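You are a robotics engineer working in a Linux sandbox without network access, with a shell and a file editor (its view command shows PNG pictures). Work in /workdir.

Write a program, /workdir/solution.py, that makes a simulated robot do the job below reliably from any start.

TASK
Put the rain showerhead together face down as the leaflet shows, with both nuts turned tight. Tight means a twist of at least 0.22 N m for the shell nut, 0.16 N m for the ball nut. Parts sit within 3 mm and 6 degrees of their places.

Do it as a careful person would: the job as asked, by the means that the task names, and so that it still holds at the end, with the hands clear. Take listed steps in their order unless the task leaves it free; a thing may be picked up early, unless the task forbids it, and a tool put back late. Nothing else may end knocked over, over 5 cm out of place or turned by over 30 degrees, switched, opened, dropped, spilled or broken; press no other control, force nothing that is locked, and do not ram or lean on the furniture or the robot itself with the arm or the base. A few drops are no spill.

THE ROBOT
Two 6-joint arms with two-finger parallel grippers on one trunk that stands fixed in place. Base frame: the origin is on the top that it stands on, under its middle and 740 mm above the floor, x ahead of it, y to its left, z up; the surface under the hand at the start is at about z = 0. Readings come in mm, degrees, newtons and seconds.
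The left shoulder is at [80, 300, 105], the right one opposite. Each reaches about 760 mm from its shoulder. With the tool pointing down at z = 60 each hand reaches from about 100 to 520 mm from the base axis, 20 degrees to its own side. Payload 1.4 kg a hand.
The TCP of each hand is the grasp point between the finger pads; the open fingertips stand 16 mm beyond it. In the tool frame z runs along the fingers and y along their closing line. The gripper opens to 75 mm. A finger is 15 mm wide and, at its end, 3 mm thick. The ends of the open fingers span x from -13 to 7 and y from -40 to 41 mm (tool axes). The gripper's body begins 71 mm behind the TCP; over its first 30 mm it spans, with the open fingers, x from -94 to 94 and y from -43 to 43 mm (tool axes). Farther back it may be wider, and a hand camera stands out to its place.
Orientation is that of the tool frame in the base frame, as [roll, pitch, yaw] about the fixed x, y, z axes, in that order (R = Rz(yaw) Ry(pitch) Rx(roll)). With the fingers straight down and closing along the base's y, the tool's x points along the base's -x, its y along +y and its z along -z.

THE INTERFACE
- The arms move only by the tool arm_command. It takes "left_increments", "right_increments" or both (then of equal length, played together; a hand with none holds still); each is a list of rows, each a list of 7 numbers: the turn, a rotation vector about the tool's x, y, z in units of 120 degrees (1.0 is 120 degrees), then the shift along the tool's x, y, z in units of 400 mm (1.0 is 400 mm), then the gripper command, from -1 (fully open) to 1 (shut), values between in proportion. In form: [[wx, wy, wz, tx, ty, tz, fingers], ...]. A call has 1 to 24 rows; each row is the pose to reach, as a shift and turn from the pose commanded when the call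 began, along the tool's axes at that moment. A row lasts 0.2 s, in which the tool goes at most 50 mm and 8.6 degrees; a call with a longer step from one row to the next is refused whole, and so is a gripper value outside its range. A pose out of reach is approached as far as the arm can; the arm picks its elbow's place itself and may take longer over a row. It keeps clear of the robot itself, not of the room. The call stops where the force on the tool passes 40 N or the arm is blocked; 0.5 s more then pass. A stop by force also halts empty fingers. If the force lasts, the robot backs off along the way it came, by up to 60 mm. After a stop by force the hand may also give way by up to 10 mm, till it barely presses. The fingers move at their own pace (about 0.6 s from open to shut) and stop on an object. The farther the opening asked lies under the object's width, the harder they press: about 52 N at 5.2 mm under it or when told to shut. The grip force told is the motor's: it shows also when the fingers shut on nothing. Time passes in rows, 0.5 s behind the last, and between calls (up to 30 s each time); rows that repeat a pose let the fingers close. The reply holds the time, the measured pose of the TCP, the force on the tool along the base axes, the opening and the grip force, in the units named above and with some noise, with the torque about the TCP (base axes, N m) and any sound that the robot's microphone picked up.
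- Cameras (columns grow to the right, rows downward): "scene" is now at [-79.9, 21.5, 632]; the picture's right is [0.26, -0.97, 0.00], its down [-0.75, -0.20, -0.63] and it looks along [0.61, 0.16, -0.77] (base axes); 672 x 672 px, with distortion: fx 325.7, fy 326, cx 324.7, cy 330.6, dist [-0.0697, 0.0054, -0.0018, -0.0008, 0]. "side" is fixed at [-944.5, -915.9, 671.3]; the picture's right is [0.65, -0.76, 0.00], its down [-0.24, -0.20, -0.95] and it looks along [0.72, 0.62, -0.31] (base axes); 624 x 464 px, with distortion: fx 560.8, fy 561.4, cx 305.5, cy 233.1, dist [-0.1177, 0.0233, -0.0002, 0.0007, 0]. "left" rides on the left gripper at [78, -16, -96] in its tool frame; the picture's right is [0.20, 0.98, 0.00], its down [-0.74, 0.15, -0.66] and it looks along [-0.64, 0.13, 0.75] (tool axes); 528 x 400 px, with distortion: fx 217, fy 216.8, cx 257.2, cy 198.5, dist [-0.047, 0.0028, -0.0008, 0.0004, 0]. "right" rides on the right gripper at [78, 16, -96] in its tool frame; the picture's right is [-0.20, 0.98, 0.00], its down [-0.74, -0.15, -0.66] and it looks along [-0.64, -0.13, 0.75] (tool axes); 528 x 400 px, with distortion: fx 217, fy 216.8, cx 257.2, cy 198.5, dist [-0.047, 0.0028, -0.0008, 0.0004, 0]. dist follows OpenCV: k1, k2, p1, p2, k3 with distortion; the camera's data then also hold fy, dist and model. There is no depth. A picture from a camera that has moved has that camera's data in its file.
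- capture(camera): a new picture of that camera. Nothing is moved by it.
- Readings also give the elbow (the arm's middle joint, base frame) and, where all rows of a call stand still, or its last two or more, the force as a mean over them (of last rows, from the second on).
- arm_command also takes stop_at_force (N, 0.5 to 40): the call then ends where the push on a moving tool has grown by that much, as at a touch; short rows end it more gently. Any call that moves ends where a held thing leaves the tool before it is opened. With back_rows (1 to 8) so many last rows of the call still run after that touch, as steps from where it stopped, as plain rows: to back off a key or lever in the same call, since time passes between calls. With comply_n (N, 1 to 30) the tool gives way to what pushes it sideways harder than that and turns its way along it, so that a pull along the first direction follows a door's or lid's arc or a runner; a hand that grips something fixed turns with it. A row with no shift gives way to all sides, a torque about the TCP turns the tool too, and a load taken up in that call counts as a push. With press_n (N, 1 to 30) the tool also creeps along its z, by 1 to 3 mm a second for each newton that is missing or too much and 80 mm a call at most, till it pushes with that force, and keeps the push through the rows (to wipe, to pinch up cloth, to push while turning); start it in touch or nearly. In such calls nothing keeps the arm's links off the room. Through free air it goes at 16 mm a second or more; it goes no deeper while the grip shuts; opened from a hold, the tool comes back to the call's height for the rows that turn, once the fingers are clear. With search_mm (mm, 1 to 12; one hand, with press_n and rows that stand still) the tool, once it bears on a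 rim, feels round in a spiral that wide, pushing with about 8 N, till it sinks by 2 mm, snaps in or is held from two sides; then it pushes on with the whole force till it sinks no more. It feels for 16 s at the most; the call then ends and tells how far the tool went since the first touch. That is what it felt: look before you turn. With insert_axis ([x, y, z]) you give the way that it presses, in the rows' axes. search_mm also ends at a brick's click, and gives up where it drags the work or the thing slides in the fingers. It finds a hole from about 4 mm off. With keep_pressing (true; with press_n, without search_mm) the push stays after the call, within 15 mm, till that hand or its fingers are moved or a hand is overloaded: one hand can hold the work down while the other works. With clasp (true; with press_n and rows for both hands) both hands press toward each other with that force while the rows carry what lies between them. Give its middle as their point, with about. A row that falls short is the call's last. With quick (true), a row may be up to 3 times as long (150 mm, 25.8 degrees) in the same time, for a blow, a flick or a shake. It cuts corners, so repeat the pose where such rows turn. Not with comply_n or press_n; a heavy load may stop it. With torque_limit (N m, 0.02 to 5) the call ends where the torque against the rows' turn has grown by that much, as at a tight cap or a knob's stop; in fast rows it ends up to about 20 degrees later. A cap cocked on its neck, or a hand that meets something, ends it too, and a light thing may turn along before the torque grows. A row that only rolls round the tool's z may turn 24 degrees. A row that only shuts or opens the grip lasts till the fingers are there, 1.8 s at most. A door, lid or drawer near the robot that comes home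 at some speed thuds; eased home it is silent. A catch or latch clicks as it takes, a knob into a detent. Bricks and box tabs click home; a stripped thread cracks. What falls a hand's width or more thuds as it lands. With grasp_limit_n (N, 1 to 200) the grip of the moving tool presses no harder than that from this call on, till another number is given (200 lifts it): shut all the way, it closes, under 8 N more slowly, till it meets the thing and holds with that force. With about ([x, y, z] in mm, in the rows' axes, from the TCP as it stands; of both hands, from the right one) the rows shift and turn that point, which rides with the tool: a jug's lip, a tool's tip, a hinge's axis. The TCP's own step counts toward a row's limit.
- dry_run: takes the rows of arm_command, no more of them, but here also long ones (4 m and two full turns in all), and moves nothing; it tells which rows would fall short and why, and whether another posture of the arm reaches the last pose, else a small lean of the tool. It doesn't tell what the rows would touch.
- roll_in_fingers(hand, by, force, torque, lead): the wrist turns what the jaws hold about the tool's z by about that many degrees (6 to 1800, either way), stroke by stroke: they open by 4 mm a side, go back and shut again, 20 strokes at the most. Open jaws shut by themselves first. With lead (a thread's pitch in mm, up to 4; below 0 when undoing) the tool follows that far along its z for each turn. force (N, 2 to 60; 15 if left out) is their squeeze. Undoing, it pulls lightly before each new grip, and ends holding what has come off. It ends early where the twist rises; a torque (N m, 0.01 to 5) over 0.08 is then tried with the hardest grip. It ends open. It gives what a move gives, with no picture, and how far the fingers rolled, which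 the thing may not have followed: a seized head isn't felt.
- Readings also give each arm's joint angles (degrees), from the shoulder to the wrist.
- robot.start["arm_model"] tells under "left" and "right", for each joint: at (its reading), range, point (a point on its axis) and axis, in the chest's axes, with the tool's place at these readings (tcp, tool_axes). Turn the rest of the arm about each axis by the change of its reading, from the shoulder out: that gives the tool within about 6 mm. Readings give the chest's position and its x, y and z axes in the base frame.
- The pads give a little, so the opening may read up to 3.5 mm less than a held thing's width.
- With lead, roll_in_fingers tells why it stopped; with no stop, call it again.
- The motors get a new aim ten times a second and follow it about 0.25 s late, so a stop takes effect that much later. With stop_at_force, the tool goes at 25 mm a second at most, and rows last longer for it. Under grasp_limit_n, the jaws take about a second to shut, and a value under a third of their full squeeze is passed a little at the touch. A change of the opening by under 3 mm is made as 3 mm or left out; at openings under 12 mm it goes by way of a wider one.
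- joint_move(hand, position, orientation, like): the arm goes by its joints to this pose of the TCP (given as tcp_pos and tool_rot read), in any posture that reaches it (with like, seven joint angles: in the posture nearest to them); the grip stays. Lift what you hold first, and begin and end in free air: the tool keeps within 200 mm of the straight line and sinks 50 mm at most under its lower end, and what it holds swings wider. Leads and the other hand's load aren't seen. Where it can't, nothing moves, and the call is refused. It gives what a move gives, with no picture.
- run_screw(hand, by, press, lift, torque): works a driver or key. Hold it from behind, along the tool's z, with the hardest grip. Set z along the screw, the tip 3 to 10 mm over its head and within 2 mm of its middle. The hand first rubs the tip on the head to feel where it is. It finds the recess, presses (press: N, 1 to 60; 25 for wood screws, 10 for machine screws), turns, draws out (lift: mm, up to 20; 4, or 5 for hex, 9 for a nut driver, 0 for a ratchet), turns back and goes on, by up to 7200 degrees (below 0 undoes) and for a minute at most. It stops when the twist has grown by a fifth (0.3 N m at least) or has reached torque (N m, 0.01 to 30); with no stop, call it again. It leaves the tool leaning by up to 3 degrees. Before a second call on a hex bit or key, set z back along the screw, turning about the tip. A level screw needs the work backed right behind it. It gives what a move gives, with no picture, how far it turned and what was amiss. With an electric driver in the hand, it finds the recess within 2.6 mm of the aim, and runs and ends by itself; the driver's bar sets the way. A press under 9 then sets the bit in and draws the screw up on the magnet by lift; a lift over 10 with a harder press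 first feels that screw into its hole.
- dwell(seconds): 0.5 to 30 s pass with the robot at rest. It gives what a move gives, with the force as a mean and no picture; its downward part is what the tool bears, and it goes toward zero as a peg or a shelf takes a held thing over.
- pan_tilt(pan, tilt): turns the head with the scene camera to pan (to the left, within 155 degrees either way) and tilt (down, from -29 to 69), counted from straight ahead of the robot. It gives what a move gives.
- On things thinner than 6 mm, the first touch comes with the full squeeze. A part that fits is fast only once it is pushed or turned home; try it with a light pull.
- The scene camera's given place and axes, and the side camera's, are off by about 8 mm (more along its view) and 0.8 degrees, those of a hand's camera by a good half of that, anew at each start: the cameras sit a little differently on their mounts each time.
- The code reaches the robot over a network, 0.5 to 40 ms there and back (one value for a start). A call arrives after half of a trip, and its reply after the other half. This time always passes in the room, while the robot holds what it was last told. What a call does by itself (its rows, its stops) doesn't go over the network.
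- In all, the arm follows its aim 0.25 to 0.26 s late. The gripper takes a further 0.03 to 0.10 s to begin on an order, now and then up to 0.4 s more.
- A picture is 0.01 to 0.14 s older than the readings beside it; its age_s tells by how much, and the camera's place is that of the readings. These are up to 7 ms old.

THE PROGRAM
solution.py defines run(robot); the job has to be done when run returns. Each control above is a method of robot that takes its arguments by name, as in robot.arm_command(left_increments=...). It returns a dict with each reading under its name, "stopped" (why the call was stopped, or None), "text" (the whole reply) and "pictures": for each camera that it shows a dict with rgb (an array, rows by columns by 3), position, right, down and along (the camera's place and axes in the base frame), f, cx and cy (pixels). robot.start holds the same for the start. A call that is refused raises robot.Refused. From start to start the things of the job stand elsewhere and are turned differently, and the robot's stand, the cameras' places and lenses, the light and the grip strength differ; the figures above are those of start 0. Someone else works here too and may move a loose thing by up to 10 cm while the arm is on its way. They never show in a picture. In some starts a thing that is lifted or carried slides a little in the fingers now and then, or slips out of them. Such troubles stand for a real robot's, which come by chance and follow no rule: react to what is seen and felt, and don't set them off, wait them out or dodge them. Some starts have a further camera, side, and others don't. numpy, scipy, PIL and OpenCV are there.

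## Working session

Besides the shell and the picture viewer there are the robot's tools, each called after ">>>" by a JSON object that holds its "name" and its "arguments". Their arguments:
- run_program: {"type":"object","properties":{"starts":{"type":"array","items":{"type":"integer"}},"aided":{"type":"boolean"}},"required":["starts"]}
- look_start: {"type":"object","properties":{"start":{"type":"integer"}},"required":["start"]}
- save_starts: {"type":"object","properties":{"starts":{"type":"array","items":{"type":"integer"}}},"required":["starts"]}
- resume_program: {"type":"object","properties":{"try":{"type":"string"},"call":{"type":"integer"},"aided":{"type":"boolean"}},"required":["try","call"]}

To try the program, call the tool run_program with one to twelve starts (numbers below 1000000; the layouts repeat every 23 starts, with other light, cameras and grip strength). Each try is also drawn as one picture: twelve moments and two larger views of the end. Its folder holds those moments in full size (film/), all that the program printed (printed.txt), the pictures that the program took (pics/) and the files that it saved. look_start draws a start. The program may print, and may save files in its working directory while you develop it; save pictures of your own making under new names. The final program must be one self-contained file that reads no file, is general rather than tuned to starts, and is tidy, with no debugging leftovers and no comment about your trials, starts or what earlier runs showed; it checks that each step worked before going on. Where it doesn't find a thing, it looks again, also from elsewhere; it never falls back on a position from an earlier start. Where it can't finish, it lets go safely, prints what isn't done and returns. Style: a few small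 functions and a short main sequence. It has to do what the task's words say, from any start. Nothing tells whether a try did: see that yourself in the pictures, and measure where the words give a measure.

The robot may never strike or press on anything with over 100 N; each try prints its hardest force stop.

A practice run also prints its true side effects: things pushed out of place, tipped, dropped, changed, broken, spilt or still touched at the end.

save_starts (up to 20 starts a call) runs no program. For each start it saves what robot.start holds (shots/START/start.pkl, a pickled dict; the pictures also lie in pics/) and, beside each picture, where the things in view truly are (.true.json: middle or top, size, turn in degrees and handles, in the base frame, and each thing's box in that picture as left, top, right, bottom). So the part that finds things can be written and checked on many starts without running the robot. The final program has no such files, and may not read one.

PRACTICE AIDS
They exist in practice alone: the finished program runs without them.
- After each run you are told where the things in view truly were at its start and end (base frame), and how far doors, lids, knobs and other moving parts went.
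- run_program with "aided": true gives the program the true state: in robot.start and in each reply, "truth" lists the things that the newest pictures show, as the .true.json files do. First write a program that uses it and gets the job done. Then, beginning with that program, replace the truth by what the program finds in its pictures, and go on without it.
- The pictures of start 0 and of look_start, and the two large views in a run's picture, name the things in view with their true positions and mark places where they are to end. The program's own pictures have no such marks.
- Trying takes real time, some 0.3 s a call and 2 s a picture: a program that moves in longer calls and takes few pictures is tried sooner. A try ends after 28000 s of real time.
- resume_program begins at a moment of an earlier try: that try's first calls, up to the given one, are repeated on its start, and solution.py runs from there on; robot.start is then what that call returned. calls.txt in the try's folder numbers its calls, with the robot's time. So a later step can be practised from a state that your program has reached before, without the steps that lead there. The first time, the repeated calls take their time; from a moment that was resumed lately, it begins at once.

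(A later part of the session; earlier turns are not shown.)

```bash
cd /workdir && cat src/f_survey.py src/g_handling.py
```

```text
from e_arm import *

# ---------------------------------------------------------- finding things

FROM_BASE = np.min([norm(TABLE - base) for base in BASES.values()], axis=0)
WORK_SPOT = np.array([230.0, 0.0, 0.0])    # both hands reach it from straight above

# The share of its marks that has to agree before a patch is taken for the part.
PROOF = {"face plate": 0.44, "jet ring": 0.56, "spreader disc": 0.64, "back shell": 0.7,
         "shell nut": 0.7, "ball seat": 0.68, "ball joint": 0.55, "ball nut": 0.65, "inlet strainer": 0.48}

# Outlooks for a hand's camera: the arm's swing and the hand's twist toward the middle, its lean and its reach.
NEAR_OUTLOOKS = [(15, 20, 0, 230), (40, -40, 5, 230), (25, 50, 20, 260), (-5, -25, 15, 270)]
FAR_OUTLOOKS = [(-30, 0, 10, 200), (-70, 0, 10, 200), (-70, 80, 0, 190), (-20, 95, 0, 190), (5, 0, 30, 340),
                (50, 50, 0, 200), (50, -95, 0, 190), (0, -95, 0, 190)]


class Head(Body):
    """The head with the scene camera."""

    def __init__(self, world, robot):
        super().__init__(world, np.eye(4), np.zeros(6))
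        self.robot, self.camera = robot, Body(world, np.eye(4), [6, 6, 10, 0.6, 0.6, 0.6], self)

    def pan(self, angle):
        self.robot.pan_tilt(pan=angle, tilt=52)

    def look(self, *parts):
        data = self.robot.capture(camera="scene")["pictures"]["scene"]
        self.reset(camera_pose(data), [1, 1, 1, 0.1, 0.1, 0.1])
        self.picture = Picture(data)
        return self.world.observe(self.picture, self.camera, parts)


def calibrate_mount(arm):
    """Finds how the camera sits on the hand from the outline of the fingers, held up against the room."""
    facing = 15 * arm.inward
    arm.follow(eased(arm.q, joints_for(pointing(heading(facing) * 230 + UP * 330, facing, 65))))
    for depths in (np.arange(-18, 19, 3), [0]):
        arm.look()
        expected, H = arm.seen_from(arm.camera)
        spread = H @ arm.world.spread @ H.T
        marks = mirrored(FINGER_EDGES + np.eye(7)[1] * arm.gap / 2)
        tries = [arm.picture.slide(raised(expected, depth), marks, spread) for depth in depths]
        found = arm.picture.refine(max(tries, key=lambda each: each[1])[0], marks, expected, spread)
        if found.agreement > 0.6:
            arm.world.learn(arm, arm.camera, found.T, found.information, found.tug)


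def ring_mean(image, inner, outer):
    reach = int(outer / CELL) + 1
    distance = np.hypot(*np.mgrid[-reach:reach + 1, -reach:reach + 1]) * CELL
    kernel = ramp(distance, outer + 1.5, outer - 1.5) * ramp(distance, inner - 2, inner + 1)
    return cv2.filter2D(np.float32(image), -1, kernel / kernel.sum())


def clearance(world, places, but=None):
    """How far places on the table are from the nearest thing."""
    things = FIXTURES + [(*part.position()[:2], part.shape.radius, 0) for part in world.parts
                         if part.known and part.parent is None and part is not but]
    distances = [norm(places[..., :2] - [x, y]) - radius for x, y, radius, _ in things]
    return np.min([*distances, world.before_backdrop(places)], axis=0)


def patches(eye, shape):
    """The likeliest places for a part, with a score: patches of its size and colour with bare table round them."""
    picture, height = eye.picture, min(0.7 * shape.height, 20) if shape.radius < 30 else 7
    points = apply(inverse(eye.camera.pose()), TABLE.reshape(-1, 3) + UP * height)
    shown = (picture.shows(points) & (norm(points) < (3 + shape.radius / 75) * picture.focal[0])).reshape(FROM_BASE.shape)
    pixels = picture.project(points).reshape(*shown.shape, 2)
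    _, saturation, value = cv2.split(cv2.cvtColor(sample(picture.soft, pixels), cv2.COLOR_RGB2HSV))
    level = np.median(np.r_[value[shown & (FROM_BASE < 500) & (TABLE[..., 0] > 100)], 60])
    grey, bright = ramp(saturation, 0.3, 0.15) * shown, ramp(value / level, 1.4, 1.9)
    bare = grey * (1 - bright)
    if shape.colour == "black":
        like = ramp(value * ring_mean(bare, 30, 50) / (ring_mean(value * bare, 30, 50) + 0.01), 0.97, 0.8) * bare
    elif shape.colour:
        like = picture.likeness(shape.colour, pixels) * shown
    else:
        like = np.maximum(bright, ramp(sample(picture.slope, pixels) / level, 0.04, 0.1)) * cv2.erode(grey, np.ones((3, 3)))
        like *= cv2.dilate(bright * grey, np.ones((int(shape.radius / 2) | 1,) * 2))
    rim = shape.radius + 4 + height * 0.8
    inside = ring_mean(like, shape.profile[:, 0].min() * (height < 10), 24 if shape.slab else shape.radius)
    around = ring_mean(bare * (1 - like), rim, rim + 12) / np.maximum(ring_mean(shown, rim, rim + 12), 0.7)
    score = np.minimum(inside, 0.5 + inside / 3) * ramp(around, 0.3, 1) * (FROM_BASE < 870)
    peaks = (score == ndimage.maximum_filter(score, int(shape.radius / CELL) + 9)) & (score > 0.25)
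    peaks[peaks] = shown[peaks] & (clearance(eye.world, TABLE[peaks]) > shape.radius / 3)
    peaks[peaks] = eye.world.in_sight(TABLE[peaks] + UP * height, eye.camera.position())
    best = np.argsort(-score[peaks])[:8 if shape.slab else 4]
    return zip(score[peaks][best], TABLE[peaks][best])


def try_at(eye, part, place):
    """Fits a part that is not found yet to the picture, as standing near a place."""
    period, loose = part.shape.period, 2 + part.shape.radius / 12
    part.reset(inverse(eye.camera.pose()) @ upright(place), [loose, loose, 1, 1, 1, period], eye.camera)
    part.loosen_along(np.r_[inverse(part.T)[:3, 3] * 0.015, 0, 0, 0])
    part.known = True
    yaws = np.arange(0, period or 1, 12) - period / 2
    found = part.world.match(eye.picture, eye.camera, part, np.outer(yaws, np.eye(6)[5]))
    part.forget()
    return found


def discover(eye):
    """Looks in the eye's newest picture for the parts that are not found yet."""
    world, finds = eye.world, []
    for name, part in {part.name: part for part in world.missing()}.items():
        for score, place in patches(eye, part.shape):
            found = try_at(eye, part, place)
            if found and found.colour > 0.5 and len(found.marks) > 0.45 * len(part.shape.marks):
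                doubts = sum(name == other and norm(place - where) < 25 for other, where in world.doubts)
                finds.append((found.agreement - PROOF.get(name, 0.55) + min(score - 0.65, 0) / 2 - 0.1 * doubts, name, found))
    for merit, name, found in sorted(finds, key=lambda each: -each[0]):
        part = next((part for part in world.missing() if part.name == name), None)
        T = eye.camera.pose() @ found.T
        if merit > 0 and part and clearance(world, T[:3, 3]) > part.shape.radius / 3:
            part.reset(upright(T[:3, 3] * [1, 1, 0], bearing(T[:3, 0])), [50, 50, 0.1, 0.05, 0.05, 20 * bool(part.shape.period)])
            world.learn(part, eye.camera, found.T, found.information, found.tug)
            part.known = bool(clearance(world, part.position()) > part.shape.radius / 3)


def scan(eye):
    """Takes a picture, gets its bearings from the parts that it knows, and looks for the others."""
    def order(part):
        return part.shape.colour not in HUES, part.name == "nozzle pad", norm(part.position() - eye.camera.position())

    eye.look(*sorted((part for part in eye.world.parts if part.known and part.parent is None and
                      (order(part)[2] < 520 or isinstance(eye, Head) and not order(part)[0])), key=order))
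    discover(eye)


def scan_from_head(world, pans=(5, 45, -35)):
    for pan in pans:
        if world.missing():
            world.head.pan(pan)
            scan(world.head)


def scan_from_hand(arm, swing, twist, lean, reach):
    arm.fingers = -1.0
    arm.travel(pointing(arm.base + heading(swing * arm.inward) * reach + UP * 150, (swing + twist) * arm.inward, lean))
    scan(arm)


def map_backdrop(head):
    """Maps where the leaflet and the wall rise from the table: they are bright, and far larger than any part."""
    head.pan(0)
    head.look(*[part for part in head.world.parts if part.known and part.shape.colour in HUES])
    pixels = head.picture.project(apply(inverse(head.camera.pose()), TABLE.reshape(-1, 3)))
    value = sample(head.picture.soft, pixels.reshape(*FROM_BASE.shape, 2)).max(2)
    between_arms = (TABLE[..., 0] > 300) & (np.abs(TABLE[..., 1]) < 0.8 * TABLE[..., 0])
    level = np.median(value[norm(TABLE - WORK_SPOT) < 250])
    bright = ring_mean((value > 1.6 * level) & between_arms & (clearance(head.world, TABLE) > 8), 0, 9) > 0.5
    bright = cv2.morphologyEx(np.uint8(ndimage.binary_fill_holes(bright)), cv2.MORPH_OPEN, cv2.getStructuringElement(cv2.MORPH_ELLIPSE, (11, 11)))
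    _, labels, sizes, _ = cv2.connectedComponentsWithStats(bright)
    tall = (bright > 0) & (sizes[labels, cv2.CC_STAT_AREA] > (180 / CELL) ** 2)
    head.world.backdrop = CELL * (ndimage.distance_transform_edt(~tall) - ndimage.distance_transform_edt(tall))


def search(world):
    """Looks from more and more places till every part is found."""
    for arm in world.arms:
        rest(arm)
    scan_from_head(world)
    for arm in world.arms:
        for outlook in FAR_OUTLOOKS + NEAR_OUTLOOKS:
            if world.missing():
                scan_from_hand(arm, *outlook)
                scan_from_head(world, [-35 * arm.inward])
        rest(arm)


def survey(world):
    """Finds the parts, and by them how far the arms' readings are out."""
    starts = [arm.robot.start[arm.hand + "_tcp_pos"] for arm in world.arms]
    for arm in world.arms:
        arm.set_aim(arm.q - [0, 4, 0, 0, 0, 0])
        calibrate_mount(arm)
        rest(arm)
    scan_from_head(world)
    for arm in world.arms:
        for outlook in NEAR_OUTLOOKS:
            scan_from_hand(arm, *outlook)
        rest(arm)
    search(world)
    map_backdrop(world.head)
    corners = [part.position() for part in world.parts if part.known] + starts + list(BASES.values())
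    world.table = ConvexHull(np.array(corners)[:, :2]).equations
from f_survey import *

# ---------------------------------------------------------------- handling

# How a part is held: its width there, the height of the fingertips, the force,
# how much wider the fingers open for it, and how far beside its axis they close.
Grip = namedtuple("Grip", "width height force play beside", defaults=(20, 0))
GRIPS = {
    "face plate": Grip(26, 56, 45), "jet ring": Grip(48, 3, 8), "nozzle pad": Grip(12.5, 10.5, 6),
    "spreader disc": Grip(39.7, 5.5, 30), "stem seal": Grip(7, 3.9, 10, 10, 15.4), "back shell": Grip(42, 25, 40),
    "shell nut": Grip(42, 3.5, 50), "flow limiter": Grip(18, 6, 15), "ball seat": Grip(25.8, 2, 10),
    "ball joint": Grip(20.6, 23, 25), "ball nut": Grip(35, 12, 50), "inlet strainer": Grip(19, 9.5, 15),
}
SOFTNESS = {"jet ring": 0.0058, "nozzle pad": 0.009}    # share of the width for each newton
Grasp = namedtuple("Grasp", "cost facing lean arm")


def other_arm(arm):
    return next(each for each in arm.world.arms if each is not arm)


def awkwardness(arm, T, gap=None, ignore=()):
    """How near the pose is to the joints' ends or to other things; over 100 it won't do."""
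    q = arm.joints_to(T)
    spare = min(spare_travel(q), (q[2] - 12) / 6)
    if spare < 1:
        return 1000 - spare
    room = arm.room(q, gap, [*ignore, *arm.world.arms])
    return 3 * max(8 - spare, 0) + 3 * max(10 - room, 0) + 100 * (room < 0) + abs(q[5]) / 10 + abs(q[4]) / 5


def grasp_pose(part, facing, lean):
    """The tool pose that holds a part, and the point of the tool that lies on its axis."""
    grip = GRIPS[part.name]
    pinch = TIP + [lean / 12, grip.beside, 0]
    height = grip.height + (5.7 - abs(pinch[0])) * np.sin(np.radians(abs(lean)))
    T = pointing(apply(part.pose(), UP * height), facing, lean) @ pose(-pinch)
    return raised(T, grip.beside * slope_across(part, T)), pinch


def slope_across(part, T):
    """How steeply a cocked part falls along the closing line of a tool pose."""
    return part.pose()[:3, 2] @ T[:3, 1]


def choose_grasp(part, leans, later):
    """The grasp that suits best, both here and, as later(arm, held) rates it, where the part goes."""
    world, gap, grasps = part.world, GRIPS[part.name].width + GRIPS[part.name].play, []
    for arm in world.arms:
        way = part.position() - arm.base
        for lean, twist in product(leans, range(-105, 106, 15)) if part.position()[1] * arm.inward < 120 else ():
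            T = grasp_pose(part, bearing(way) + twist, lean)[0]
            cost = abs(lean - leans[0]) / 2 + norm(way) / 40 + 30 * (norm(way) > 330 + 4 * lean)
            cost += 15 * sum(norm(difference(T, other)) < 25 for other in world.failed_grasps)
            cost += awkwardness(arm, T, gap, world.assembly() if part.parent else [part])
            cost += 120 * abs(slope_across(part, T) - norm(part.pose()[:2, 2]) * bool(GRIPS[part.name].beside))
            grasps.append((Grasp(cost, bearing(way) + twist, lean, arm), T))
    best = Grasp(200, 0, 0, None)
    for grasp, T in sorted(grasps, key=lambda each: each[0].cost):
        if grasp.cost < best.cost:
            cost = grasp.cost + later(grasp.arm, inverse(T) @ part.pose())
            if cost < best.cost and grasp.arm.clears_body(T):
                best = grasp._replace(cost=cost)
    return best


def landmarks(part):
    """The things near a part by which a camera gets its bearings."""
    if part.parent or part is part.world.plate:
        return [each for each in part.world.assembly() if each is not part]
    others = [each for each in part.world.parts if each.known and each.parent is None and each is not part]
    return sorted(others, key=lambda each: norm(each.position() - part.position()))[:4]


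def jostled(world, distance):
    world.plate.loosen([distance, distance, 0, 0, 0, min(distance, 10)])


def sight(arm, part):
    """Finds the part, or what it bears, in the hand's newest picture, about where it is thought to be."""
    world = arm.world
    borne = [each for each in world.done if each.parent is part]
    for slack in (3, 9):
        part.loosen([slack, slack, slack / 5, slack / 9, slack / 9, 12 * bool(part.shape.period)])
        if world.observe(arm.picture, arm.camera, [part, *borne]):
            return
    if borne:
        jostled(world, 35)
    else:
        world.doubts.append((part.name, part.position()))
        part.forget()
    raise Trouble(f"the {part.name} is not where it was")


def close_on(arm, part, facing, lean):
    T, pinch = grasp_pose(part, facing, lean)
    left = -ANY
    for attempt in range(6):
        if left < 0:
            arm.poise(T, pinch, 6, 0.8)
        left = arm.dip(raised(T, -0.5), pinch)
        if abs(left) < 1.8 + 0.3 * attempt:
            break
    arm.shut(GRIPS[part.name].force)
    if not grips(arm, part):
        raise Trouble(f"the fingers did not close on the {part.name}")


def grips(arm, part):
    return max(GRIPS[part.name].width - 8, 2) < arm.gap < GRIPS[part.name].width + 1.5


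def take_hold(part, grasp):
    _, facing, lean, arm = grasp
    grip = GRIPS[part.name]
    rest(other_arm(arm))
    T = grasp_pose(part, facing, lean)[0]
    arm.world.failed_grasps.append(T)
    arm.travel(arm.pose_at(arm.lifted(arm.joints_to(T), part.position()[2] + part.shape.height + 45)))
    arm.open()
    arm.look(*landmarks(part) * int(arm.q[2] > 55))
    sight(arm, part)
    arm.fingers = 1 - (grip.width + grip.play) / 37.5
    arm.poise(*grasp_pose(part, facing, lean), 6, 5)
    arm.look()
    sight(arm, part)
    close_on(arm, part, facing, lean)
    arm.world.failed_grasps.pop()
    part.attach(arm)
    arm.load = part
    part.loosen([1, 1, 0.5, 2, 2, 2])
    part.squash = SOFTNESS.get(part.name, 0) * arm.squeeze
    is_centred(arm, part)
    return arm


def pick(part, grasp):
    arm = take_hold(part, grasp)
    arm.follow(eased(arm.q, arm.lifted(arm.q, arm.T[2, 3] + 35)))
    arm.look()
    check_load(arm)
    return arm


def is_centred(arm, part):
    """Takes in that the fingers have brought the part in line with them and midway between them."""
    axis = part.T[:3, 2]
    part.T = pose(TIP, turn(np.degrees(np.cross(axis, unit(axis * [1, 0, 1]))))) @ pose(-TIP) @ part.T
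    grip, across = GRIPS[part.name], part.T[1, :3]
    contact = UP * (grip.height + 3)
    slope = np.r_[across, np.radians(np.cross(contact, across))] / 0.4
    arm.world.learn(part, arm, part.T, np.outer(slope, slope), -slope * (apply(part.T, contact)[1] - grip.beside) / 0.4)


def check_load(arm):
    """Finds in the hand's newest picture how the part sits in the fingers, in which it may have slid."""
    part, world = arm.load, arm.world
    if not grips(arm, part):
        raise Trouble(f"the {part.name} is not in the hand")
    motions, best, to_beat = carried(inverse(part.T) @ pose(0.7 * TIP)).T, None, 0
    for slack, swings, needed in ((0.3, [0], 0), (2, [0], 0.5), (5, range(-30, 31, 10), 0.62)):
        for motion in (motions[0], motions[2], 2 * motions[4]):
            part.loosen_along(motion * slack)
        found = world.match(arm.picture, arm.camera, part, np.outer(swings, motions[4]))
        if found and found.good and found.agreement > max(needed, to_beat) and found.surprise < 10 and len(found.marks) > 4 * slack:
            best, to_beat = found, found.agreement + 0.08 + 5 / len(found.marks)
        if best is found if best else slack < 5:
            spread = world.spread.copy()
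        if not found or to_beat > 0.85:
            break
    world.spread = spread
    if best:
        world.learn(part, arm.camera, best.T, best.information, best.tug)


def overhang(arm):
    """How far the held part reaches below the fingertips."""
    return apply(inverse(arm.load.T), FINGER)[:, 2].min()


def let_go(arm, parent=None):
    part, arm.load = arm.load, None
    part.attach(parent)
    part.squash = 0.0
    part.loosen([1, 1, 1.5, 2, 2, 2])
    arm.open(GRIPS[part.name].width + 0.7 * GRIPS[part.name].play)


def holding(arm, T):
    """The tool pose that has the held part at T, and the point of the tool under the part's middle."""
    return T @ inverse(arm.load.T), arm.load.T[:3, 3]


def best_yaw(arm, part, held, place):
    """The cost and the yaw at which a part, held like this, is best set down at a place."""
    return min((awkwardness(arm, upright(place, yaw) @ inverse(held), GRIPS[part.name].width + 15, [part]), yaw)
               for yaw in range(0, 360, 20))


def set_down(arm, place):
    part = arm.load
    T = upright(place, best_yaw(arm, part, part.T, place)[1])
    arm.travel(holding(arm, raised(T, 25))[0])
    arm.look()
    check_load(arm)
    arm.poise(*holding(arm, T), 6, 5)
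    arm.dip(*holding(arm, T), beyond=2)
    let_go(arm)
    flat = upright(part.position() * [1, 1, 0], bearing(part.T[:3, 0]))
    part.assume(None, flat, [ANY, ANY, 0.1, 0.05, 0.05, ANY])
    arm.rise(part.shape.height + 45)
    arm.look()
    sight(arm, part)


def free_spot(arm, part):
    """The cost and the place of a spot on the table that is free, handy and out of the way."""
    world, radius = arm.world, part.shape.radius
    places = np.array([arm.base + heading(swing) * reach for reach in range(200, 400, 15) for swing in range(-100, 101, 3)])
    room = clearance(world, places, part) - radius
    if part is not world.plate:
        room = np.minimum(room, norm(places - WORK_SPOT) - 95 - radius)
    outside = (places[:, :2] @ world.table[:, :2].T + world.table[:, 2]).max(1) + radius - 30
    costs = (np.maximum(55 - room, 0) + 1000 * (room < 12) + 2 * np.maximum(outside, 0)
             + np.abs(norm(places - arm.base) - 280) / 8 + norm(places - part.position()) / 60)
    return costs.min(), places[costs.argmin()]


def drag_nearer(part):
    """Draws a part that is too far for a grasp toward an arm, with the shut fingers pressed on its top.

    A wide part is hooked by its bore. A narrow one would tip that way, so it is pressed on its far rim.
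    """
    world, wide = part.world, part.shape.radius > 60
    arm = min(world.arms, key=lambda arm: norm(part.position() - arm.base))
    way = part.position() - arm.base
    beyond = unit(way) * (-5 if wide else part.shape.profile[:, 0].max() + 4)

    def touching(lean, roll):
        top = apply(part.pose(), UP * (part.shape.height - 3 * wide)) + beyond
        return pointing(top, bearing(way), lean) @ upright(0, roll) @ pose(-TIP)

    def cost(lean, roll, pull):
        shifts = np.outer([0, 0.25, 0.5, 0.75, 1], pull)
        scraping = max(part.shape.radius + 15 - clearance(world, part.position() + shifts[1:], part).min(), 0)
        return max(awkwardness(arm, pose(shift) @ touching(lean, roll), 0, [part]) for shift in shifts) + lean / 2 + 2 * scraping

    pulls = [heading(bearing(way) + aside) * -np.clip(norm(way) - 625, 60, 160) for aside in (0, 12, -12, 25, -25)]
    *stance, pull = min(product(range(45, 80 if wide else 70, 5), (-90, 90), pulls), key=lambda each: cost(*each))
    if cost(*stance, pull) > 500:
        raise Trouble(f"the {part.name} is out of reach")
    rest(other_arm(arm))
    rest(arm)
    arm.shut(20)
    arm.travel(raised(touching(*stance), 30))
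    arm.look()
    sight(arm, part)
    T = touching(*stance)
    arm.poise(T, TIP, 10, 2)
    arm.dip(T, TIP, beyond=1)
    arm.bear_down([arm.q, *[arm.joints_to(pose(pull * share) @ T) for share in np.linspace(0, 1, 20) ** 1.5]], 4)
    arm.relax()
    arm.rise(part.shape.height + 45)
    rest(arm)
    part.forget()
    search(world)


def move(part, spots):
    """Moves a part on the table; spots gives each arm's cost and place for it."""
    def later(arm, held):
        return spots[arm][0] + best_yaw(arm, part, held, spots[arm][1])[0]

    for _ in range(3):
        if min(norm(part.position() - base) for base in BASES.values()) > 675 and part.known:
            drag_nearer(part)
    grasp = choose_grasp(part, (15, 25, 0, 35, 42, 47, 55, -10, -20), later)
    if not grasp.arm or not part.known:
        raise Trouble(f"the {part.name} is out of reach")
    set_down(pick(part, grasp), spots[grasp.arm][1])


def put_aside(part):
    move(part, {arm: free_spot(arm, part) for arm in part.world.arms})
```

```bash
cd /workdir && cat src/h_assembly.py
```

```text
from g_handling import *

# ---------------------------------------------------------------- assembly

# The height of a part's underside where it meets its place, where it is let go and where it is home,
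# the part that it is centred on there, how far from the axis that is, and a nut's torque.
Step = namedtuple("Step", "name mouth release seat host beside torque", defaults=("face plate", 0, 0))
STEPS = [
    Step("jet ring", 76, 6.5, 3),
    *[Step("nozzle pad", 9, 3, 3, beside=48)] * 6,
    Step("spreader disc", 75, 11.5, 11.5),
    Step("stem seal", 76, 74, 26),
    Step("back shell", 55.5, 13.5, 13.5),
    Step("shell nut", 76, 54.5, 48.5, torque=0.22),
    Step("flow limiter", 76, 68, 68),
    Step("ball seat", 80, 76, 76, "flow limiter"),
    Step("ball joint", 86, 82, 82, "ball seat"),
    Step("ball nut", 121, 72, 67, "ball joint", torque=0.16),
    Step("inlet strainer", 121, 113, 113, "ball joint"),
]


def place_at(world, step, turned, height):
    """The pose of a step's part with its underside at that height."""
    T = world.plate.pose() @ upright(UP * height, turned) @ pose([step.beside, 0, 0])
    host = next(part for part in world.parts if part.name == step.host)
    if host is not world.plate and height > step.mouth - 30:
        T[:2, 3] = apply(host.pose(), UP * host.shape.height)[:2]
    return T


def free_turns(world, step):
    if step.beside:
        taken = [bearing(part.T[:3, 3]) for part in world.done if part.name == step.name]
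        return [turned for turned in range(0, 360, 60) if all(abs(wrap(turned - other)) > 30 for other in taken)]
    return range(0, 360, SHAPES[step.name].period or 20)


def placing_cost(arm, part, held, step, turned):
    """How awkward it is to bring a part, held like this, to its place. Beside the stem, hand and view have to clear it."""
    world, costs = arm.world, []
    view = [(30, 6 * arm.inward, -20, 14), (50, 10 * arm.inward, -50, 10)]
    balls = np.vstack([gripper_balls(12, arm.inward), gripper_balls(26, arm.inward), view])
    for height in (step.mouth + 15, step.seat):
        T = place_at(world, step, turned, height) @ inverse(held)
        centres = apply(inverse(world.plate.pose()) @ T, balls[:, :3])
        overlap = np.maximum(balls[:, 3] + 5 - np.maximum(norm(centres[:, :2]) - 13, centres[:, 2] - 76), 0) * bool(step.beside)
        costs.append(awkwardness(arm, T, 30, [part, *world.assembly()]) + 15 * overlap[:-2].max() + 2 * overlap[-2:].max())
    return max(costs)


def best_turn(arm, part, held, step):
    """The cost and the turn on the plate at which a part, held like this, is best brought to its place."""
    return min((placing_cost(arm, part, held, step, turned), turned) for turned in free_turns(arm.world, step))


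def fetch(part, step):
    """Takes the part in a grasp that suits its place, by way of a handier spot if need be; gives the arm."""
    for limit in (75, 100, 130):
        grasp = choose_grasp(part, (15, 25, 0, 35, -10), lambda arm, held: best_turn(arm, part, held, step)[0])
        if grasp.cost < limit:
            return pick(part, grasp)
        put_aside(part)
    raise Trouble(f"there is no way to hold the {part.name}")


def watch(helper, height):
    """Points the idle hand's camera, past its open fingers, at the work and at what the other hand holds to it."""
    world, held = helper.world, other_arm(helper).load
    centre = world.plate.position() * [1, 1, 0]
    points = apply(held.pose(), held.shape.points) if held else circle(22, height)[:, :3] + centre

    def view(distance, direction):
        eye = centre - heading(direction * helper.inward) * distance + UP * (128 + 0.4 * height)
        T = pointing(eye, (direction - 36) * helper.inward, 38) @ pose(-helper.camera.T[:3, 3])
        cramped = 10 * max(25 - helper.room(helper.joints_to(T), 75), 0) + awkwardness(helper, T, 75)
        return distance + cramped - 200 * world.in_sight(points, eye).mean(), T

    helper.fingers = -1.0
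    helper.travel(min((view(*each) for each in product(range(220, 381, 20), (70, 85, 100, 115))), key=lambda each: each[0])[1])


def look_at_work(arm, distance=0.3):
    """Looks with both hands at the work, which may have shifted about that far, and at what is held to it."""
    world, held = arm.world, [arm.load] * bool(arm.load)
    jostled(world, distance)
    seen = arm.look(world.plate, *world.done)
    if held:
        check_load(arm)
    if not set(seen + other_arm(arm).look(world.plate, *world.done, *held)) - set(held):
        if distance > 5:
            jostled(world, 35)
            raise Trouble("the work is not where it was")
        look_at_work(arm, 8)


def insert(arm, step, turned):
    """Brings the held part to the mouth of its place and a little way in."""
    world, part = arm.world, arm.load
    depth, hover = min(step.mouth - step.release, 7), 6 if step.beside else 4
    enough = max(0.4 * depth, 1.15)
    for attempt in range(7):
        if attempt and arm.gap < 20 and overhang(arm) < enough:
            raise Trouble(f"the {part.name} sits too high in the fingers")
        if placing_cost(arm, part, part.T, step, turned) > 140:
            raise Trouble(f"the {part.name} has turned in the fingers")
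        arm.poise(*holding(arm, place_at(world, step, turned, step.mouth)), hover, 3)
        look_at_work(arm)
        aside = pose(heading(144 * attempt) * 0.8 * (attempt > 1))
        T, point = holding(arm, aside @ place_at(world, step, turned, step.mouth))
        arm.poise(T, point, hover, 0.25)
        felt = -arm.dip(T, point, beyond=depth + 2)
        if felt < 0.6 * depth:
            felt = -arm.press(T, point, 6)
        part.loosen([0.3, 0.3, 0.5, 1.5, 1.5, 1])
        look_at_work(arm, 0.7)
        T = part.seen_from(world.plate)[0]
        if felt > enough and step.mouth - T[2, 3] > 0.6 * depth - 1.2 and tilt(T) < 8:
            return
    raise Trouble(f"the {part.name} would not go in")


def slide_home(arm, step, turned):
    """Takes the held part down to where it is let go."""
    def at(height):
        return holding(arm, place_at(arm.world, step, turned, height))

    if arm.height_over(*at(step.release)) > 18:
        arm.straight(at(step.release + 11)[0], 8, free=False)
        look_at_work(arm, 1.5)
    for force in (7, 11, 15):
        if arm.height_over(*at(step.release)) > 1:
            arm.straight(at(step.release)[0], 5, free=False)
        if arm.press(*at(step.release), force) < 1.5:
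            return
        arm.load.loosen([0.3, 0.3, 0.5, 1, 1, 1])
        look_at_work(arm, 1.5)


def nearest_place(step, T, height):
    """Counted from the plate: the step's place that is nearest to T, at that height."""
    turned = bearing(T[:3, 0])
    return upright(UP * height, turned - wrap(turned, 60)) @ pose([step.beside, 0, 0])


def misfit(part, step):
    """How far the part is beside its place, how far over its seat and how far askew."""
    T = part.seen_from(part.world.plate)[0]
    place = nearest_place(step, T, step.seat)
    return norm((T - place)[:2, 3]), (T - place)[2, 3], norm(difference(place, T)[3:]) if part.shape.period else tilt(T)


def has_entered(part, step):
    beside, above, _ = misfit(part, step)
    return part.known and beside < 3.5 and tilt(part.pose()) < 15 and above < step.mouth - step.seat - (step.name != "stem seal")


def is_home(part, step):
    beside, above, askew = misfit(part, step)
    return part.known and beside < 3 and abs(above) < 2.2 and askew < 5.5


def is_stuck(part, step):
    """Whether a part has stopped short of its seat, or of the height from which it is pushed or screwed there."""
    if step.torque or step.name == "stem seal":
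        return misfit(part, step)[1] > step.release - step.seat + 2.2
    return not is_home(part, step)


def resting_places(world, step):
    """Counted from the plate: where a step's part may be, at home or stuck on its way, level or cocked."""
    shape, turns = SHAPES[step.name], free_turns(world, step) if step.beside else [0]
    for height, turned in product(np.arange(step.seat, step.mouth + 2, 3), turns):
        level = nearest_place(step, upright(0, turned), height)
        yield level
        for angle, count, lowest in ((9, 4, step.seat + 5), (24, 8, max(step.mouth - 9, step.seat + 5))):
            for k in range(count if height > lowest and not shape.period else 0):
                yield level @ pose(shape.middle, turn(heading(360 * k / count) * angle)) @ pose(-shape.middle)


def find_in_place(part, step):
    """Looks in the hands' newest pictures for the part: where it was let go, at its place and on the way there."""
    world = part.world

    def fits(T):
        sigmas = np.array([0.6, 0.6, 0.8, 1.5, 1.5, 16 if part.shape.period == 60 else 1.5])
        part.reset(T, sigmas * (1 + tilt(T) / 12), world.plate)
        return [(arm, found) for arm in world.arms for found in [world.match(arm.picture, arm.camera, part)] if found]

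    def merit(T):
        finds = [found for _, found in fits(T)]
        agreeing = sum(found.good * (found.agreement - found.surprise / 150) * len(found.marks) for found in finds)
        return agreeing / (10 + sum(len(found.marks) for found in finds)) - tilt(T) / 250

    places = [*resting_places(world, step), *[part.T] * (part.known and part.parent is world.plate)]
    part.known = True
    best = max(places, key=merit)
    if merit(best) < 0.43:
        part.forget()
        raise Trouble(f"the {part.name} is not at its place")
    for arm, found in fits(best):
        if found.good:
            world.learn(part, arm.camera, found.T, found.information, found.tug)


def inspect(arm, part, step):
    """Backs off from a part on the plate and sees where it has come to rest."""
    arm.rise(part.position()[2] + part.shape.height + 35)
    look_at_work(arm, 1.5)
    find_in_place(part, step)


def put_on(part, step):
    world = part.world
    arm = fetch(part, step)
    turned = best_turn(arm, part, part.T, step)[1]
    arm.travel(holding(arm, place_at(world, step, turned, max(step.mouth + 15, 30 if step.beside else 90)))[0])
    watch(other_arm(arm), step.mouth)
    world.plate.loosen([0, 0, 0, 0, 0, 12 * (len(world.done) < 2)])
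    look_at_work(arm, 1)
    insert(arm, step, turned)
    if step.mouth - step.release > 2:
        slide_home(arm, step, turned)
    let_go(arm, world.plate)
    inspect(arm, part, step)


def ease_home(part, step):
    """Takes hold again of a part that has stuck on its way, and brings it down."""
    grasp = choose_grasp(part, (15, 25, 0), lambda arm, held: 0)
    if not grasp.arm:
        raise Trouble(f"the {part.name} is out of reach")
    arm = take_hold(part, grasp)
    watch(other_arm(arm), step.mouth)
    look_at_work(arm, 1.5)
    slide_home(arm, step, bearing(nearest_place(step, part.seen_from(part.world.plate)[0], 0)[:3, 0]))
    let_go(arm, part.world.plate)
    inspect(arm, part, step)


def over_stem(arm, twist, height):
    """The tool pose that points straight down the stem, with the fingertips at that height."""
    centre = arm.world.plate.position() * [1, 1, 0]
    return pointing(centre + UP * height, bearing(centre - arm.base) + twist) @ pose(-TIP)


def come_over_stem(world, gap, twist, height):
    """Brings the nearer hand over the stem, with the fingers that far apart, and gives it."""
    arm = min(world.arms, key=lambda arm: norm((arm.position() - world.plate.position())[:2]))
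    rest(other_arm(arm))
    arm.rise(height + 15)
    arm.fingers = 1 - gap / 37.5
    arm.travel(over_stem(arm, twist, height))
    return arm


def push_seal(seal, step):
    """Pushes the tight seal down the stem with a fingertip on either side."""
    arm = come_over_stem(seal.world, 29, 0, 95)
    watch(other_arm(arm), step.mouth)
    for force in (22, 30):
        look_at_work(arm, 1)
        arm.poise(over_stem(arm, 0, seal.T[2, 3] + 8), TIP, 5, 0.5)
        T = over_stem(arm, 0, step.seat + 8)
        arm.straight(T, 5, free=False)
        left = arm.press(T, TIP, force)
        seal.reset(pose(UP * (step.seat + max(left, 0))), [0.3, 0.3, 2, 3, 3, 0], seal.parent)
        if left < 1:
            break
    arm.open(50)
    inspect(arm, seal, step)


def turning(arm, twist, height):
    """The joint angles on the way round the stem to that twist."""
    start = wrap(bearing(-arm.pose()[:3, 0]) - bearing(arm.world.plate.position() - arm.base))
    return [arm.joints_to(over_stem(arm, each, height)) for each in np.linspace(start, twist, int(abs(twist - start) / 10) + 2)]


def wring(arm, twist, height, force):
    """Turns the hand round the stem while it presses down; gives the torque that it meets."""
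    path = turning(arm, twist, height)
    arm.bear_down(path, force)
    return (path[-1] - arm.q)[5] * STIFFNESS[5] - WRIST_DRAG


def screw(nut, step):
    """Turns the nut home and tight, stroke by stroke. Pressed on the table, the work holds against it."""
    world, grip, torques = nut.world, GRIPS[nut.name], [0]
    arm = come_over_stem(world, grip.width + grip.play, 0, step.mouth + 10)
    for force in [12] * 9 + [20] * 3:
        arm.follow(turning(arm, 100, max(nut.T[2, 3] + grip.height + 7, apply(arm.pose(), TIP)[2])))
        jostled(world, 2.5)
        if not arm.look(nut, *world.done):
            raise Trouble(f"the {nut.name} is out of sight")
        close_on(arm, nut, bearing(world.plate.position() - arm.base) + 100, 0)
        for twist in (35, -30, -100):
            if min(torques[-2:]) < step.torque:
                torques.append(wring(arm, twist, nut.T[2, 3] + grip.height, force))
        arm.relax()
        arm.open(grip.width + grip.play)
        nut.reset(pose(UP * max(nut.T[2, 3] - 0.7, step.seat)), [0.2, 0.2, 0.7, 0.5, 0.5, 0], world.plate)
        if min(torques[-2:]) >= step.torque:
            arm.rise(step.mouth + 30)
            arm.follow(turning(arm, 0, step.mouth + 15))
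            watch(other_arm(arm), step.mouth)
            jostled(world, 5)
            return inspect(arm, nut, step)
    raise Trouble(f"the {nut.name} does not get tight")


def next_part(world, step):
    return min((part for part in world.parts if part.name == step.name and part not in world.done),
               key=lambda part: (not part.known, norm(part.position() - WORK_SPOT)))


def fit(part, step):
    world = part.world
    if not part.known:
        raise Trouble(f"the {part.name} is nowhere to be seen")
    if not has_entered(part, step):
        put_on(part, step)
    elif is_stuck(part, step):
        ease_home(part, step)
    if has_entered(part, step) and not is_stuck(part, step):
        if part.name == "stem seal":
            push_seal(part, step)
        elif step.torque:
            screw(part, step)
    if not is_home(part, step):
        raise Trouble(f"the {part.name} does not sit right")
    seat = upright(UP * step.seat, bearing(part.T[:3, 0])) @ pose([step.beside, 0, 0])
    part.assume(world.plate, seat, [0.4, 0.4 + step.beside, 0.3, 0.5, 0.5, ANY])
    world.done.append(part)
    if part.name == "back shell":
        world.plate.shape = face_plate(covered=True)


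def set_up(world):
    """Clears the work spot and brings the face plate there."""
    plate = world.plate
    if not plate.known:
        raise Trouble("the face plate is nowhere to be seen")
    if norm(plate.position() - WORK_SPOT) > (55 if world.done else 30) and not any("nut" in part.name for part in world.assembly()):
        for part in world.parts[1:]:
            if not part.parent and norm(part.position() - WORK_SPOT) < 95 + part.shape.radius:
                if not part.known:
                    raise Trouble(f"the {part.name} may still be in the way")
                put_aside(part)
        move(plate, {arm: (0, WORK_SPOT) for arm in world.arms})


def empty_hand(arm, step):
    """Leaves what the hand holds on its place or on the table, and withdraws."""
    world = arm.world
    if arm.load and not grips(arm, arm.load):
        arm.load.forget()
        arm.load = None
    if arm.load and arm.load.name == step.name and has_entered(arm.load, step):
        let_go(arm, world.plate)
    if not arm.load:
        arm.open(arm.gap + 12)
    arm.rise(160 if norm((arm.position() - world.plate.position())[:2]) < 80 else 70)
    if arm.load:
        set_down(arm, free_spot(arm, arm.load)[1])
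    rest(arm)


def empty_hands(world, step):
    """Gives whether both hands are empty and clear. One that can't get away tries again after the other."""
    waiting = sorted(world.arms, key=lambda arm: bool(arm.load))
    for arm in waiting * 3:
        with suppress(Trouble):
            if arm in waiting:
                empty_hand(arm, step)
                waiting.remove(arm)
    return not waiting


def recover(world, step):
    """Empties both hands and finds whatever has gone astray."""
    if not empty_hands(world, step):
        raise Trouble("the hands are not clear")
    if world.done:
        world.head.pan(0)
        world.head.look(max(world.assembly(), key=lambda part: part.shape.radius + min(part.position()[2], 20)))
    scan_from_head(world)
    lost = [part for part in world.assembly() + world.missing() if part.name == step.name and part not in world.done]
    if lost and world.plate.known and norm(world.plate.position() - WORK_SPOT) < 80:
        for arm in world.arms:
            watch(arm, step.mouth)
        with suppress(Trouble):
            look_at_work(arm, 2)
            find_in_place(lost[0], step)
    search(world)


def carry_out(world, step):
    for attempt in range(7):
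        try:
            if attempt:
                recover(world, step)
            if world.table is None:
                survey(world)
            set_up(world)
            fit(next_part(world, step), step)
            return True
        except Trouble as trouble:
            print(f"{step.name}: {trouble}")
    return False


def run(robot):
    world = World()
    world.head = Head(world, robot)
    world.arms = [Arm(world, robot, hand) for hand in BASES]
    for index, step in enumerate(STEPS):
        if not carry_out(world, step):
            print("Not fitted:", ", ".join(step.name for step in STEPS[index:]))
            break
    if not empty_hands(world, step):
        print("The hands are not clear.")
```

```bash
cd /workdir/dev && cat sm.py mv.py T full.py && python sm.py 047 | cut -c1-220 | head -120
```

```text
"summary of traced runs"
import sys,re,glob
for d in sorted(sum([glob.glob(f'/workdir/runs/{a}' if '_' in a else f'/workdir/runs/{a}_start*') for a in sys.argv[1:]],[])):
    L=open(d+'/trace.txt').read().split('\n'); E=[l for l in L if ' END ' in l]
    print('==',d[14:],'done',sum('True' in l for l in E),*[l for l in L if 'TIME' in l])
    step=''; tries=[]
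    for l in L:
        if '>insert' in l: tries.append([l.split()[4].split('_')[1][:4],0]); on=1
        elif tries and on and re.search(r'slide_home|inspect|!',l): on=0
        elif tries and on and ' dip ' in l: tries[-1][1]+=1
        if re.search(r' !|TEXT|Error|>ease',l): print('  ',' '.join(l.split())[:190])
    print('   tries',' '.join(f'{a}{b}' for a,b in tries))
"moves between calls a and b"
import sys; sys.path.insert(0,'/workdir/dev')
from h import *
from rec import load
a,b=map(int,sys.argv[2:4])
for e in load('/workdir/runs/'+sys.argv[1].replace('_','_start')):
    if a<=e['n']<=b:
        d=e['data']
        if e['name']=='move' and d['hand'][0] in (sys.argv[4:] or 'lr'): print(e['n'],d['hand'][0],'goal',d['path'][-1],'moved',d['q']-d['q0'],'lead',d['aim']-d['path'][-1],'err',d['q']-d['path'][-1],'' if d['free'] else 'contact')
        if e['name']=='arm_command' and 'g' in sys.argv[4:]:
            h=[k for k in d['args'] if 'incr' in k][0][:-11]; r=d['reply']; print(e['n'],h,len(d['args'][h+'_increments']),'f',round(d['args'][h+'_increments'][-1][6],2),r[h+'_finger_gap'],r[h+'_gripper_force'],r['stopped'])
#!/bin/bash
# T RUN a b [width]
awk -v a=$2 -v b=$3 '$1>=a && $1<=b' /workdir/runs/$(echo $1 | sed 's/_/_start/')/trace.txt | grep -v "END\|${X:-poise}" | sed 's/ = None//; s/  */ /g; s/\[ /[/g' | cut -c1-${4:-200}; echo
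"whole job with tracing; dev/ck.txt names a checkpoint to go on from"
from h import *
S=module()
def run(robot):
    r=hook(S,robot); ck=open('/workdir/dev/ck.txt').read().strip(); co=S.carry_out; t0=time.time()
    def c(w,step):
        G.w=w; checkpoint(w,step.name); return co(w,step)
    S.carry_out=c
    try:
        if ck:
            ck,*n=ck.split(); w=restore('/workdir/runs/'+ck)
            for step in S.STEPS[len(w.done):][:int(n[0]) if n else 99]:
                if not c(w,step): break
        else: S.run(r)
        r.pan_tilt(pan=0,tilt=60); r.capture(camera='scene')
    except Exception: say(traceback.format_exc())
    for p in G.w.parts[1:] if hasattr(G,'w') else []: say('END',p,p in G.w.done,rel(p))
    say('TIME real',time.time()-t0,'cpu',time.process_time())
== 047_start26 done 11 1417 1734 TIME real 2266.42 cpu 120.93
   138 194 TEXT stopped in row 10 (right hand): the held thing left the tool; the commanded pose is now the measured one
   139 195 !slide_home Trouble('the right arm stopped: stopped in row 10 (right hand): the held thing left the tool; the commanded pose is now the measured one')
   150 212 !set_down Trouble('the jet ring is not where it was')
   435 566 !take_hold Trouble('the stem seal is not where it was')
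   690 952 TEXT stopped in row 15 (right hand): the held thing left the tool; the commanded pose is now the measured one
   691 953 !travel Trouble('the right arm stopped: stopped in row 15 (right hand): the held thing left the tool; the commanded pose is now the measured one')
   707 971 !find_in_place Trouble('the flow limiter is not at its place')
   813 1087 !fit Trouble('the flow limiter is nowhere to be seen')
   827 1100 !find_in_place Trouble('the flow limiter is not at its place')
   933 1216 !fit Trouble('the flow limiter is nowhere to be seen')
   947 1229 !find_in_place Trouble('the flow limiter is not at its place')
   1053 1345 !fit Trouble('the flow limiter is nowhere to be seen')
   1067 1358 !find_in_place Trouble('the flow limiter is not at its place')
   1173 1475 !fit Trouble('the flow limiter is nowhere to be seen')
   1187 1488 !find_in_place Trouble('the flow limiter is not at its place')
   1293 1604 !fit Trouble('the flow limiter is nowhere to be seen')
   1307 1616 !find_in_place Trouble('the flow limiter is not at its place')
   1413 1733 !fit Trouble('the flow limiter is nowhere to be seen')
   tries ring1 ring1 pad1 pad1 pad1 pad1 pad1 pad1 disc1 seal1 shel1 nut1
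== 047_start32 done 16  866 1221 TIME real 2249.05 cpu 89.11
   233 310 !take_hold Trouble('the nozzle pad is not where it was')
   tries ring1 pad1 pad1 pad1 pad1 pad1 pad1 disc1 seal1 shel1 nut1 limi1 seat1 join1 nut1 stra1
== 047_start36 done 16  886 1214 TIME real 2289.51 cpu 85.51
   tries ring1 pad1 pad1 pad1 pad1 pad1 pad1 disc1 seal1 shel1 nut1 limi1 seat1 join1 nut1 stra1
== 047_start41 done 16  949 1336 TIME real 2529.21 cpu 95.25
   106 152 !take_hold Trouble('the jet ring is not where it was')
   tries ring4 pad1 pad1 pad1 pad1 pad1 pad1 disc1 seal1 shel1 nut1 limi1 seat1 join1 nut1 stra1
== 047_start42 done 5  414  441 TIME real 514.42 cpu 30.12
   234 289 !take_hold Trouble('the nozzle pad is not where it was')
   316 380 TEXT left hand out of reach, approached as far as the arm can: row 6 (row 6: the arm would meet the robot's body; short by 6.0 mm and 1.0 degrees)
   317 380 !travel Trouble('the left arm refused: it found no way there; nothing moved')
   342 394 TEXT left hand out of reach, approached as far as the arm can: row 5 (row 5: the arm would meet the robot's body; short by 11.0 mm and 4.0 degrees)
   343 395 !travel Trouble('the left arm stopped: out of reach')
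   361 408 TEXT left hand out of reach, approached as far as the arm can: row 19 (row 19: the arm would meet the robot's body; short by 13.0 mm and 2.0 degrees)
   362 408 !travel Trouble('the left arm refused: it found no way there; nothing moved')
   364 410 TEXT left hand out of reach, approached as far as the arm can: row 2 (row 2: the arm would meet the robot's body; short by 9.0 mm and 1.0 degrees)
   365 410 !travel Trouble('the left arm refused: it found no way there; nothing moved')
   368 413 TEXT left hand out of reach, approached as far as the arm can: row 2 (row 2: the arm would meet the robot's body; short by 8.0 mm and 1.0 degrees)
   369 413 !travel Trouble('the left arm refused: it found no way there; nothing moved')
   371 415 TEXT left hand out of reach, approached as far as the arm can: row 2 (row 2: the arm would meet the robot's body; short by 9.0 mm and 1.0 degrees)
   372 415 !travel Trouble('the left arm refused: it found no way there; nothing moved')
   372 415 !recover Trouble('the hands are not clear')
   374 416 TEXT left hand out of reach, approached as far as the arm can: row 2 (row 2: the arm would meet the robot's body; short by 9.0 mm and 1.0 degrees)
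   375 416 !travel Trouble('the left arm refused: it found no way there; nothing moved')
   378 420 TEXT left hand out of reach, approached as far as the arm can: row 2 (row 2: the arm would meet the robot's body; short by 9.0 mm and 1.0 degrees)
   379 420 !travel Trouble('the left arm refused: it found no way there; nothing moved')
   381 421 TEXT left hand out of reach, approached as far as the arm can: row 2 (row 2: the arm would meet the robot's body; short by 8.0 mm and 1.0 degrees)
   382 421 !travel Trouble('the left arm refused: it found no way there; nothing moved')
   382 421 !recover Trouble('the hands are not clear')
   384 423 TEXT left hand out of reach, approached as far as the arm can: row 2 (row 2: the arm would meet the robot's body; short by 9.0 mm and 1.0 degrees)
   385 423 !travel Trouble('the left arm refused: it found no way there; nothing moved')
   388 426 TEXT left hand out of reach, approached as far as the arm can: row 2 (row 2: the arm would meet the robot's body; short by 9.0 mm and 1.0 degrees)
   389 426 !travel Trouble('the left arm refused: it found no way there; nothing moved')
   391 428 TEXT left hand out of reach, approached as far as the arm can: row 2 (row 2: the arm would meet the robot's body; short by 9.0 mm and 1.0 degrees)
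   392 428 !travel Trouble('the left arm refused: it found no way there; nothing moved')
   392 428 !recover Trouble('the hands are not clear')
   394 430 TEXT left hand out of reach, approached as far as the arm can: row 2 (row 2: the arm would meet the robot's body; short by 9.0 mm and 1.0 degrees)
   395 430 !travel Trouble('the left arm refused: it found no way there; nothing moved')
   398 433 TEXT left hand out of reach, approached as far as the arm can: row 2 (row 2: the arm would meet the robot's body; short by 8.0 mm and 1.0 degrees)
   399 433 !travel Trouble('the left arm refused: it found no way there; nothing moved')
   401 435 TEXT left hand out of reach, approached as far as the arm can: row 2 (row 2: the arm would meet the robot's body; short by 9.0 mm and 1.0 degrees)
   402 435 !travel Trouble('the left arm refused: it found no way there; nothing moved')
   402 435 !recover Trouble('the hands are not clear')
   404 436 TEXT left hand out of reach, approached as far as the arm can: row 2 (row 2: the arm would meet the robot's body; short by 9.0 mm and 1.0 degrees)
   405 436 !travel Trouble('the left arm refused: it found no way there; nothing moved')
   408 439 TEXT left hand out of reach, approached as far as the arm can: row 2 (row 2: the arm would meet the robot's body; short by 9.0 mm and 1.0 degrees)
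   409 439 !travel Trouble('the left arm refused: it found no way there; nothing moved')
   411 441 TEXT left hand out of reach, approached as far as the arm can: row 2 (row 2: the arm would meet the robot's body; short by 9.0 mm and 1.0 degrees)
   412 441 !travel Trouble('the left arm refused: it found no way there; nothing moved')
   tries ring1 pad1 pad1 pad1 pad1
== 047_start43 done 16  932 1268 TIME real 2388.76 cpu 92.19
   tries ring2 pad1 pad1 pad1 pad1 pad1 pad1 disc1 seal1 shel1 nut1 limi1 seat1 join1 nut1 stra1
== 047_start44 done 16 1066 1445 TIME real 2480.33 cpu 97.73
   tries ring1 pad1 pad1 pad1 pad2 pad1 pad1 disc1 seal1 shel1 nut1 limi1 seat1 join1 nut1 stra1
== 047_start45 done 16  985 1321 TIME real 2381.68 cpu 96.79
   424 489 !take_hold Trouble('the spreader disc is not where it was')
   529 635 TEXT stopped in row 8 (left hand): the held thing left the tool; the commanded pose is now the measured one
   530 635 !travel Trouble('the left arm stopped: stopped in row 8 (left hand): the held thing left the tool; the commanded pose is now the measured one')
   545 652 !find_in_place Trouble('the back shell is not at its place')
   tries ring1 pad1 pad1 pad1 pad1 pad1 pad1 disc1 seal1 shel1 nut1 limi1 seat1 join1 nut1 stra1
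== 047_start60 done 9  526  672 TIME real 843.94 cpu 54.45
   453 554 !travel Trouble('something is in the way of the left arm')
   471 580 !travel Trouble('something is in the way of the left arm')
   480 596 !travel Trouble('something is in the way of the left arm')
   493 617 !travel Trouble('something is in the way of the left arm')
   502 633 !travel Trouble('something is in the way of the left arm')
   512 649 !travel Trouble('something is in the way of the left arm')
   521 665 !travel Trouble('something is in the way of the left arm')
   tries ring1 pad1 pad1 pad1 pad1 pad1 pad1 disc1 seal1
== 047_start62 done 16  978 1314 TIME real 2314.78 cpu 90.55
   280 325 TEXT left hand out of reach, approached as far as the arm can: row 13 (row 13: the arm would meet the robot's body; short by 4.0 mm and 1.0 degrees)
   281 326 !travel Trouble('the left arm stopped: out of reach')
   tries ring1 pad1 pad1 pad1 pad1 pad1 pad1 disc1 seal1 shel1 nut1 limi1 seat1 join1 nut1 stra1
```

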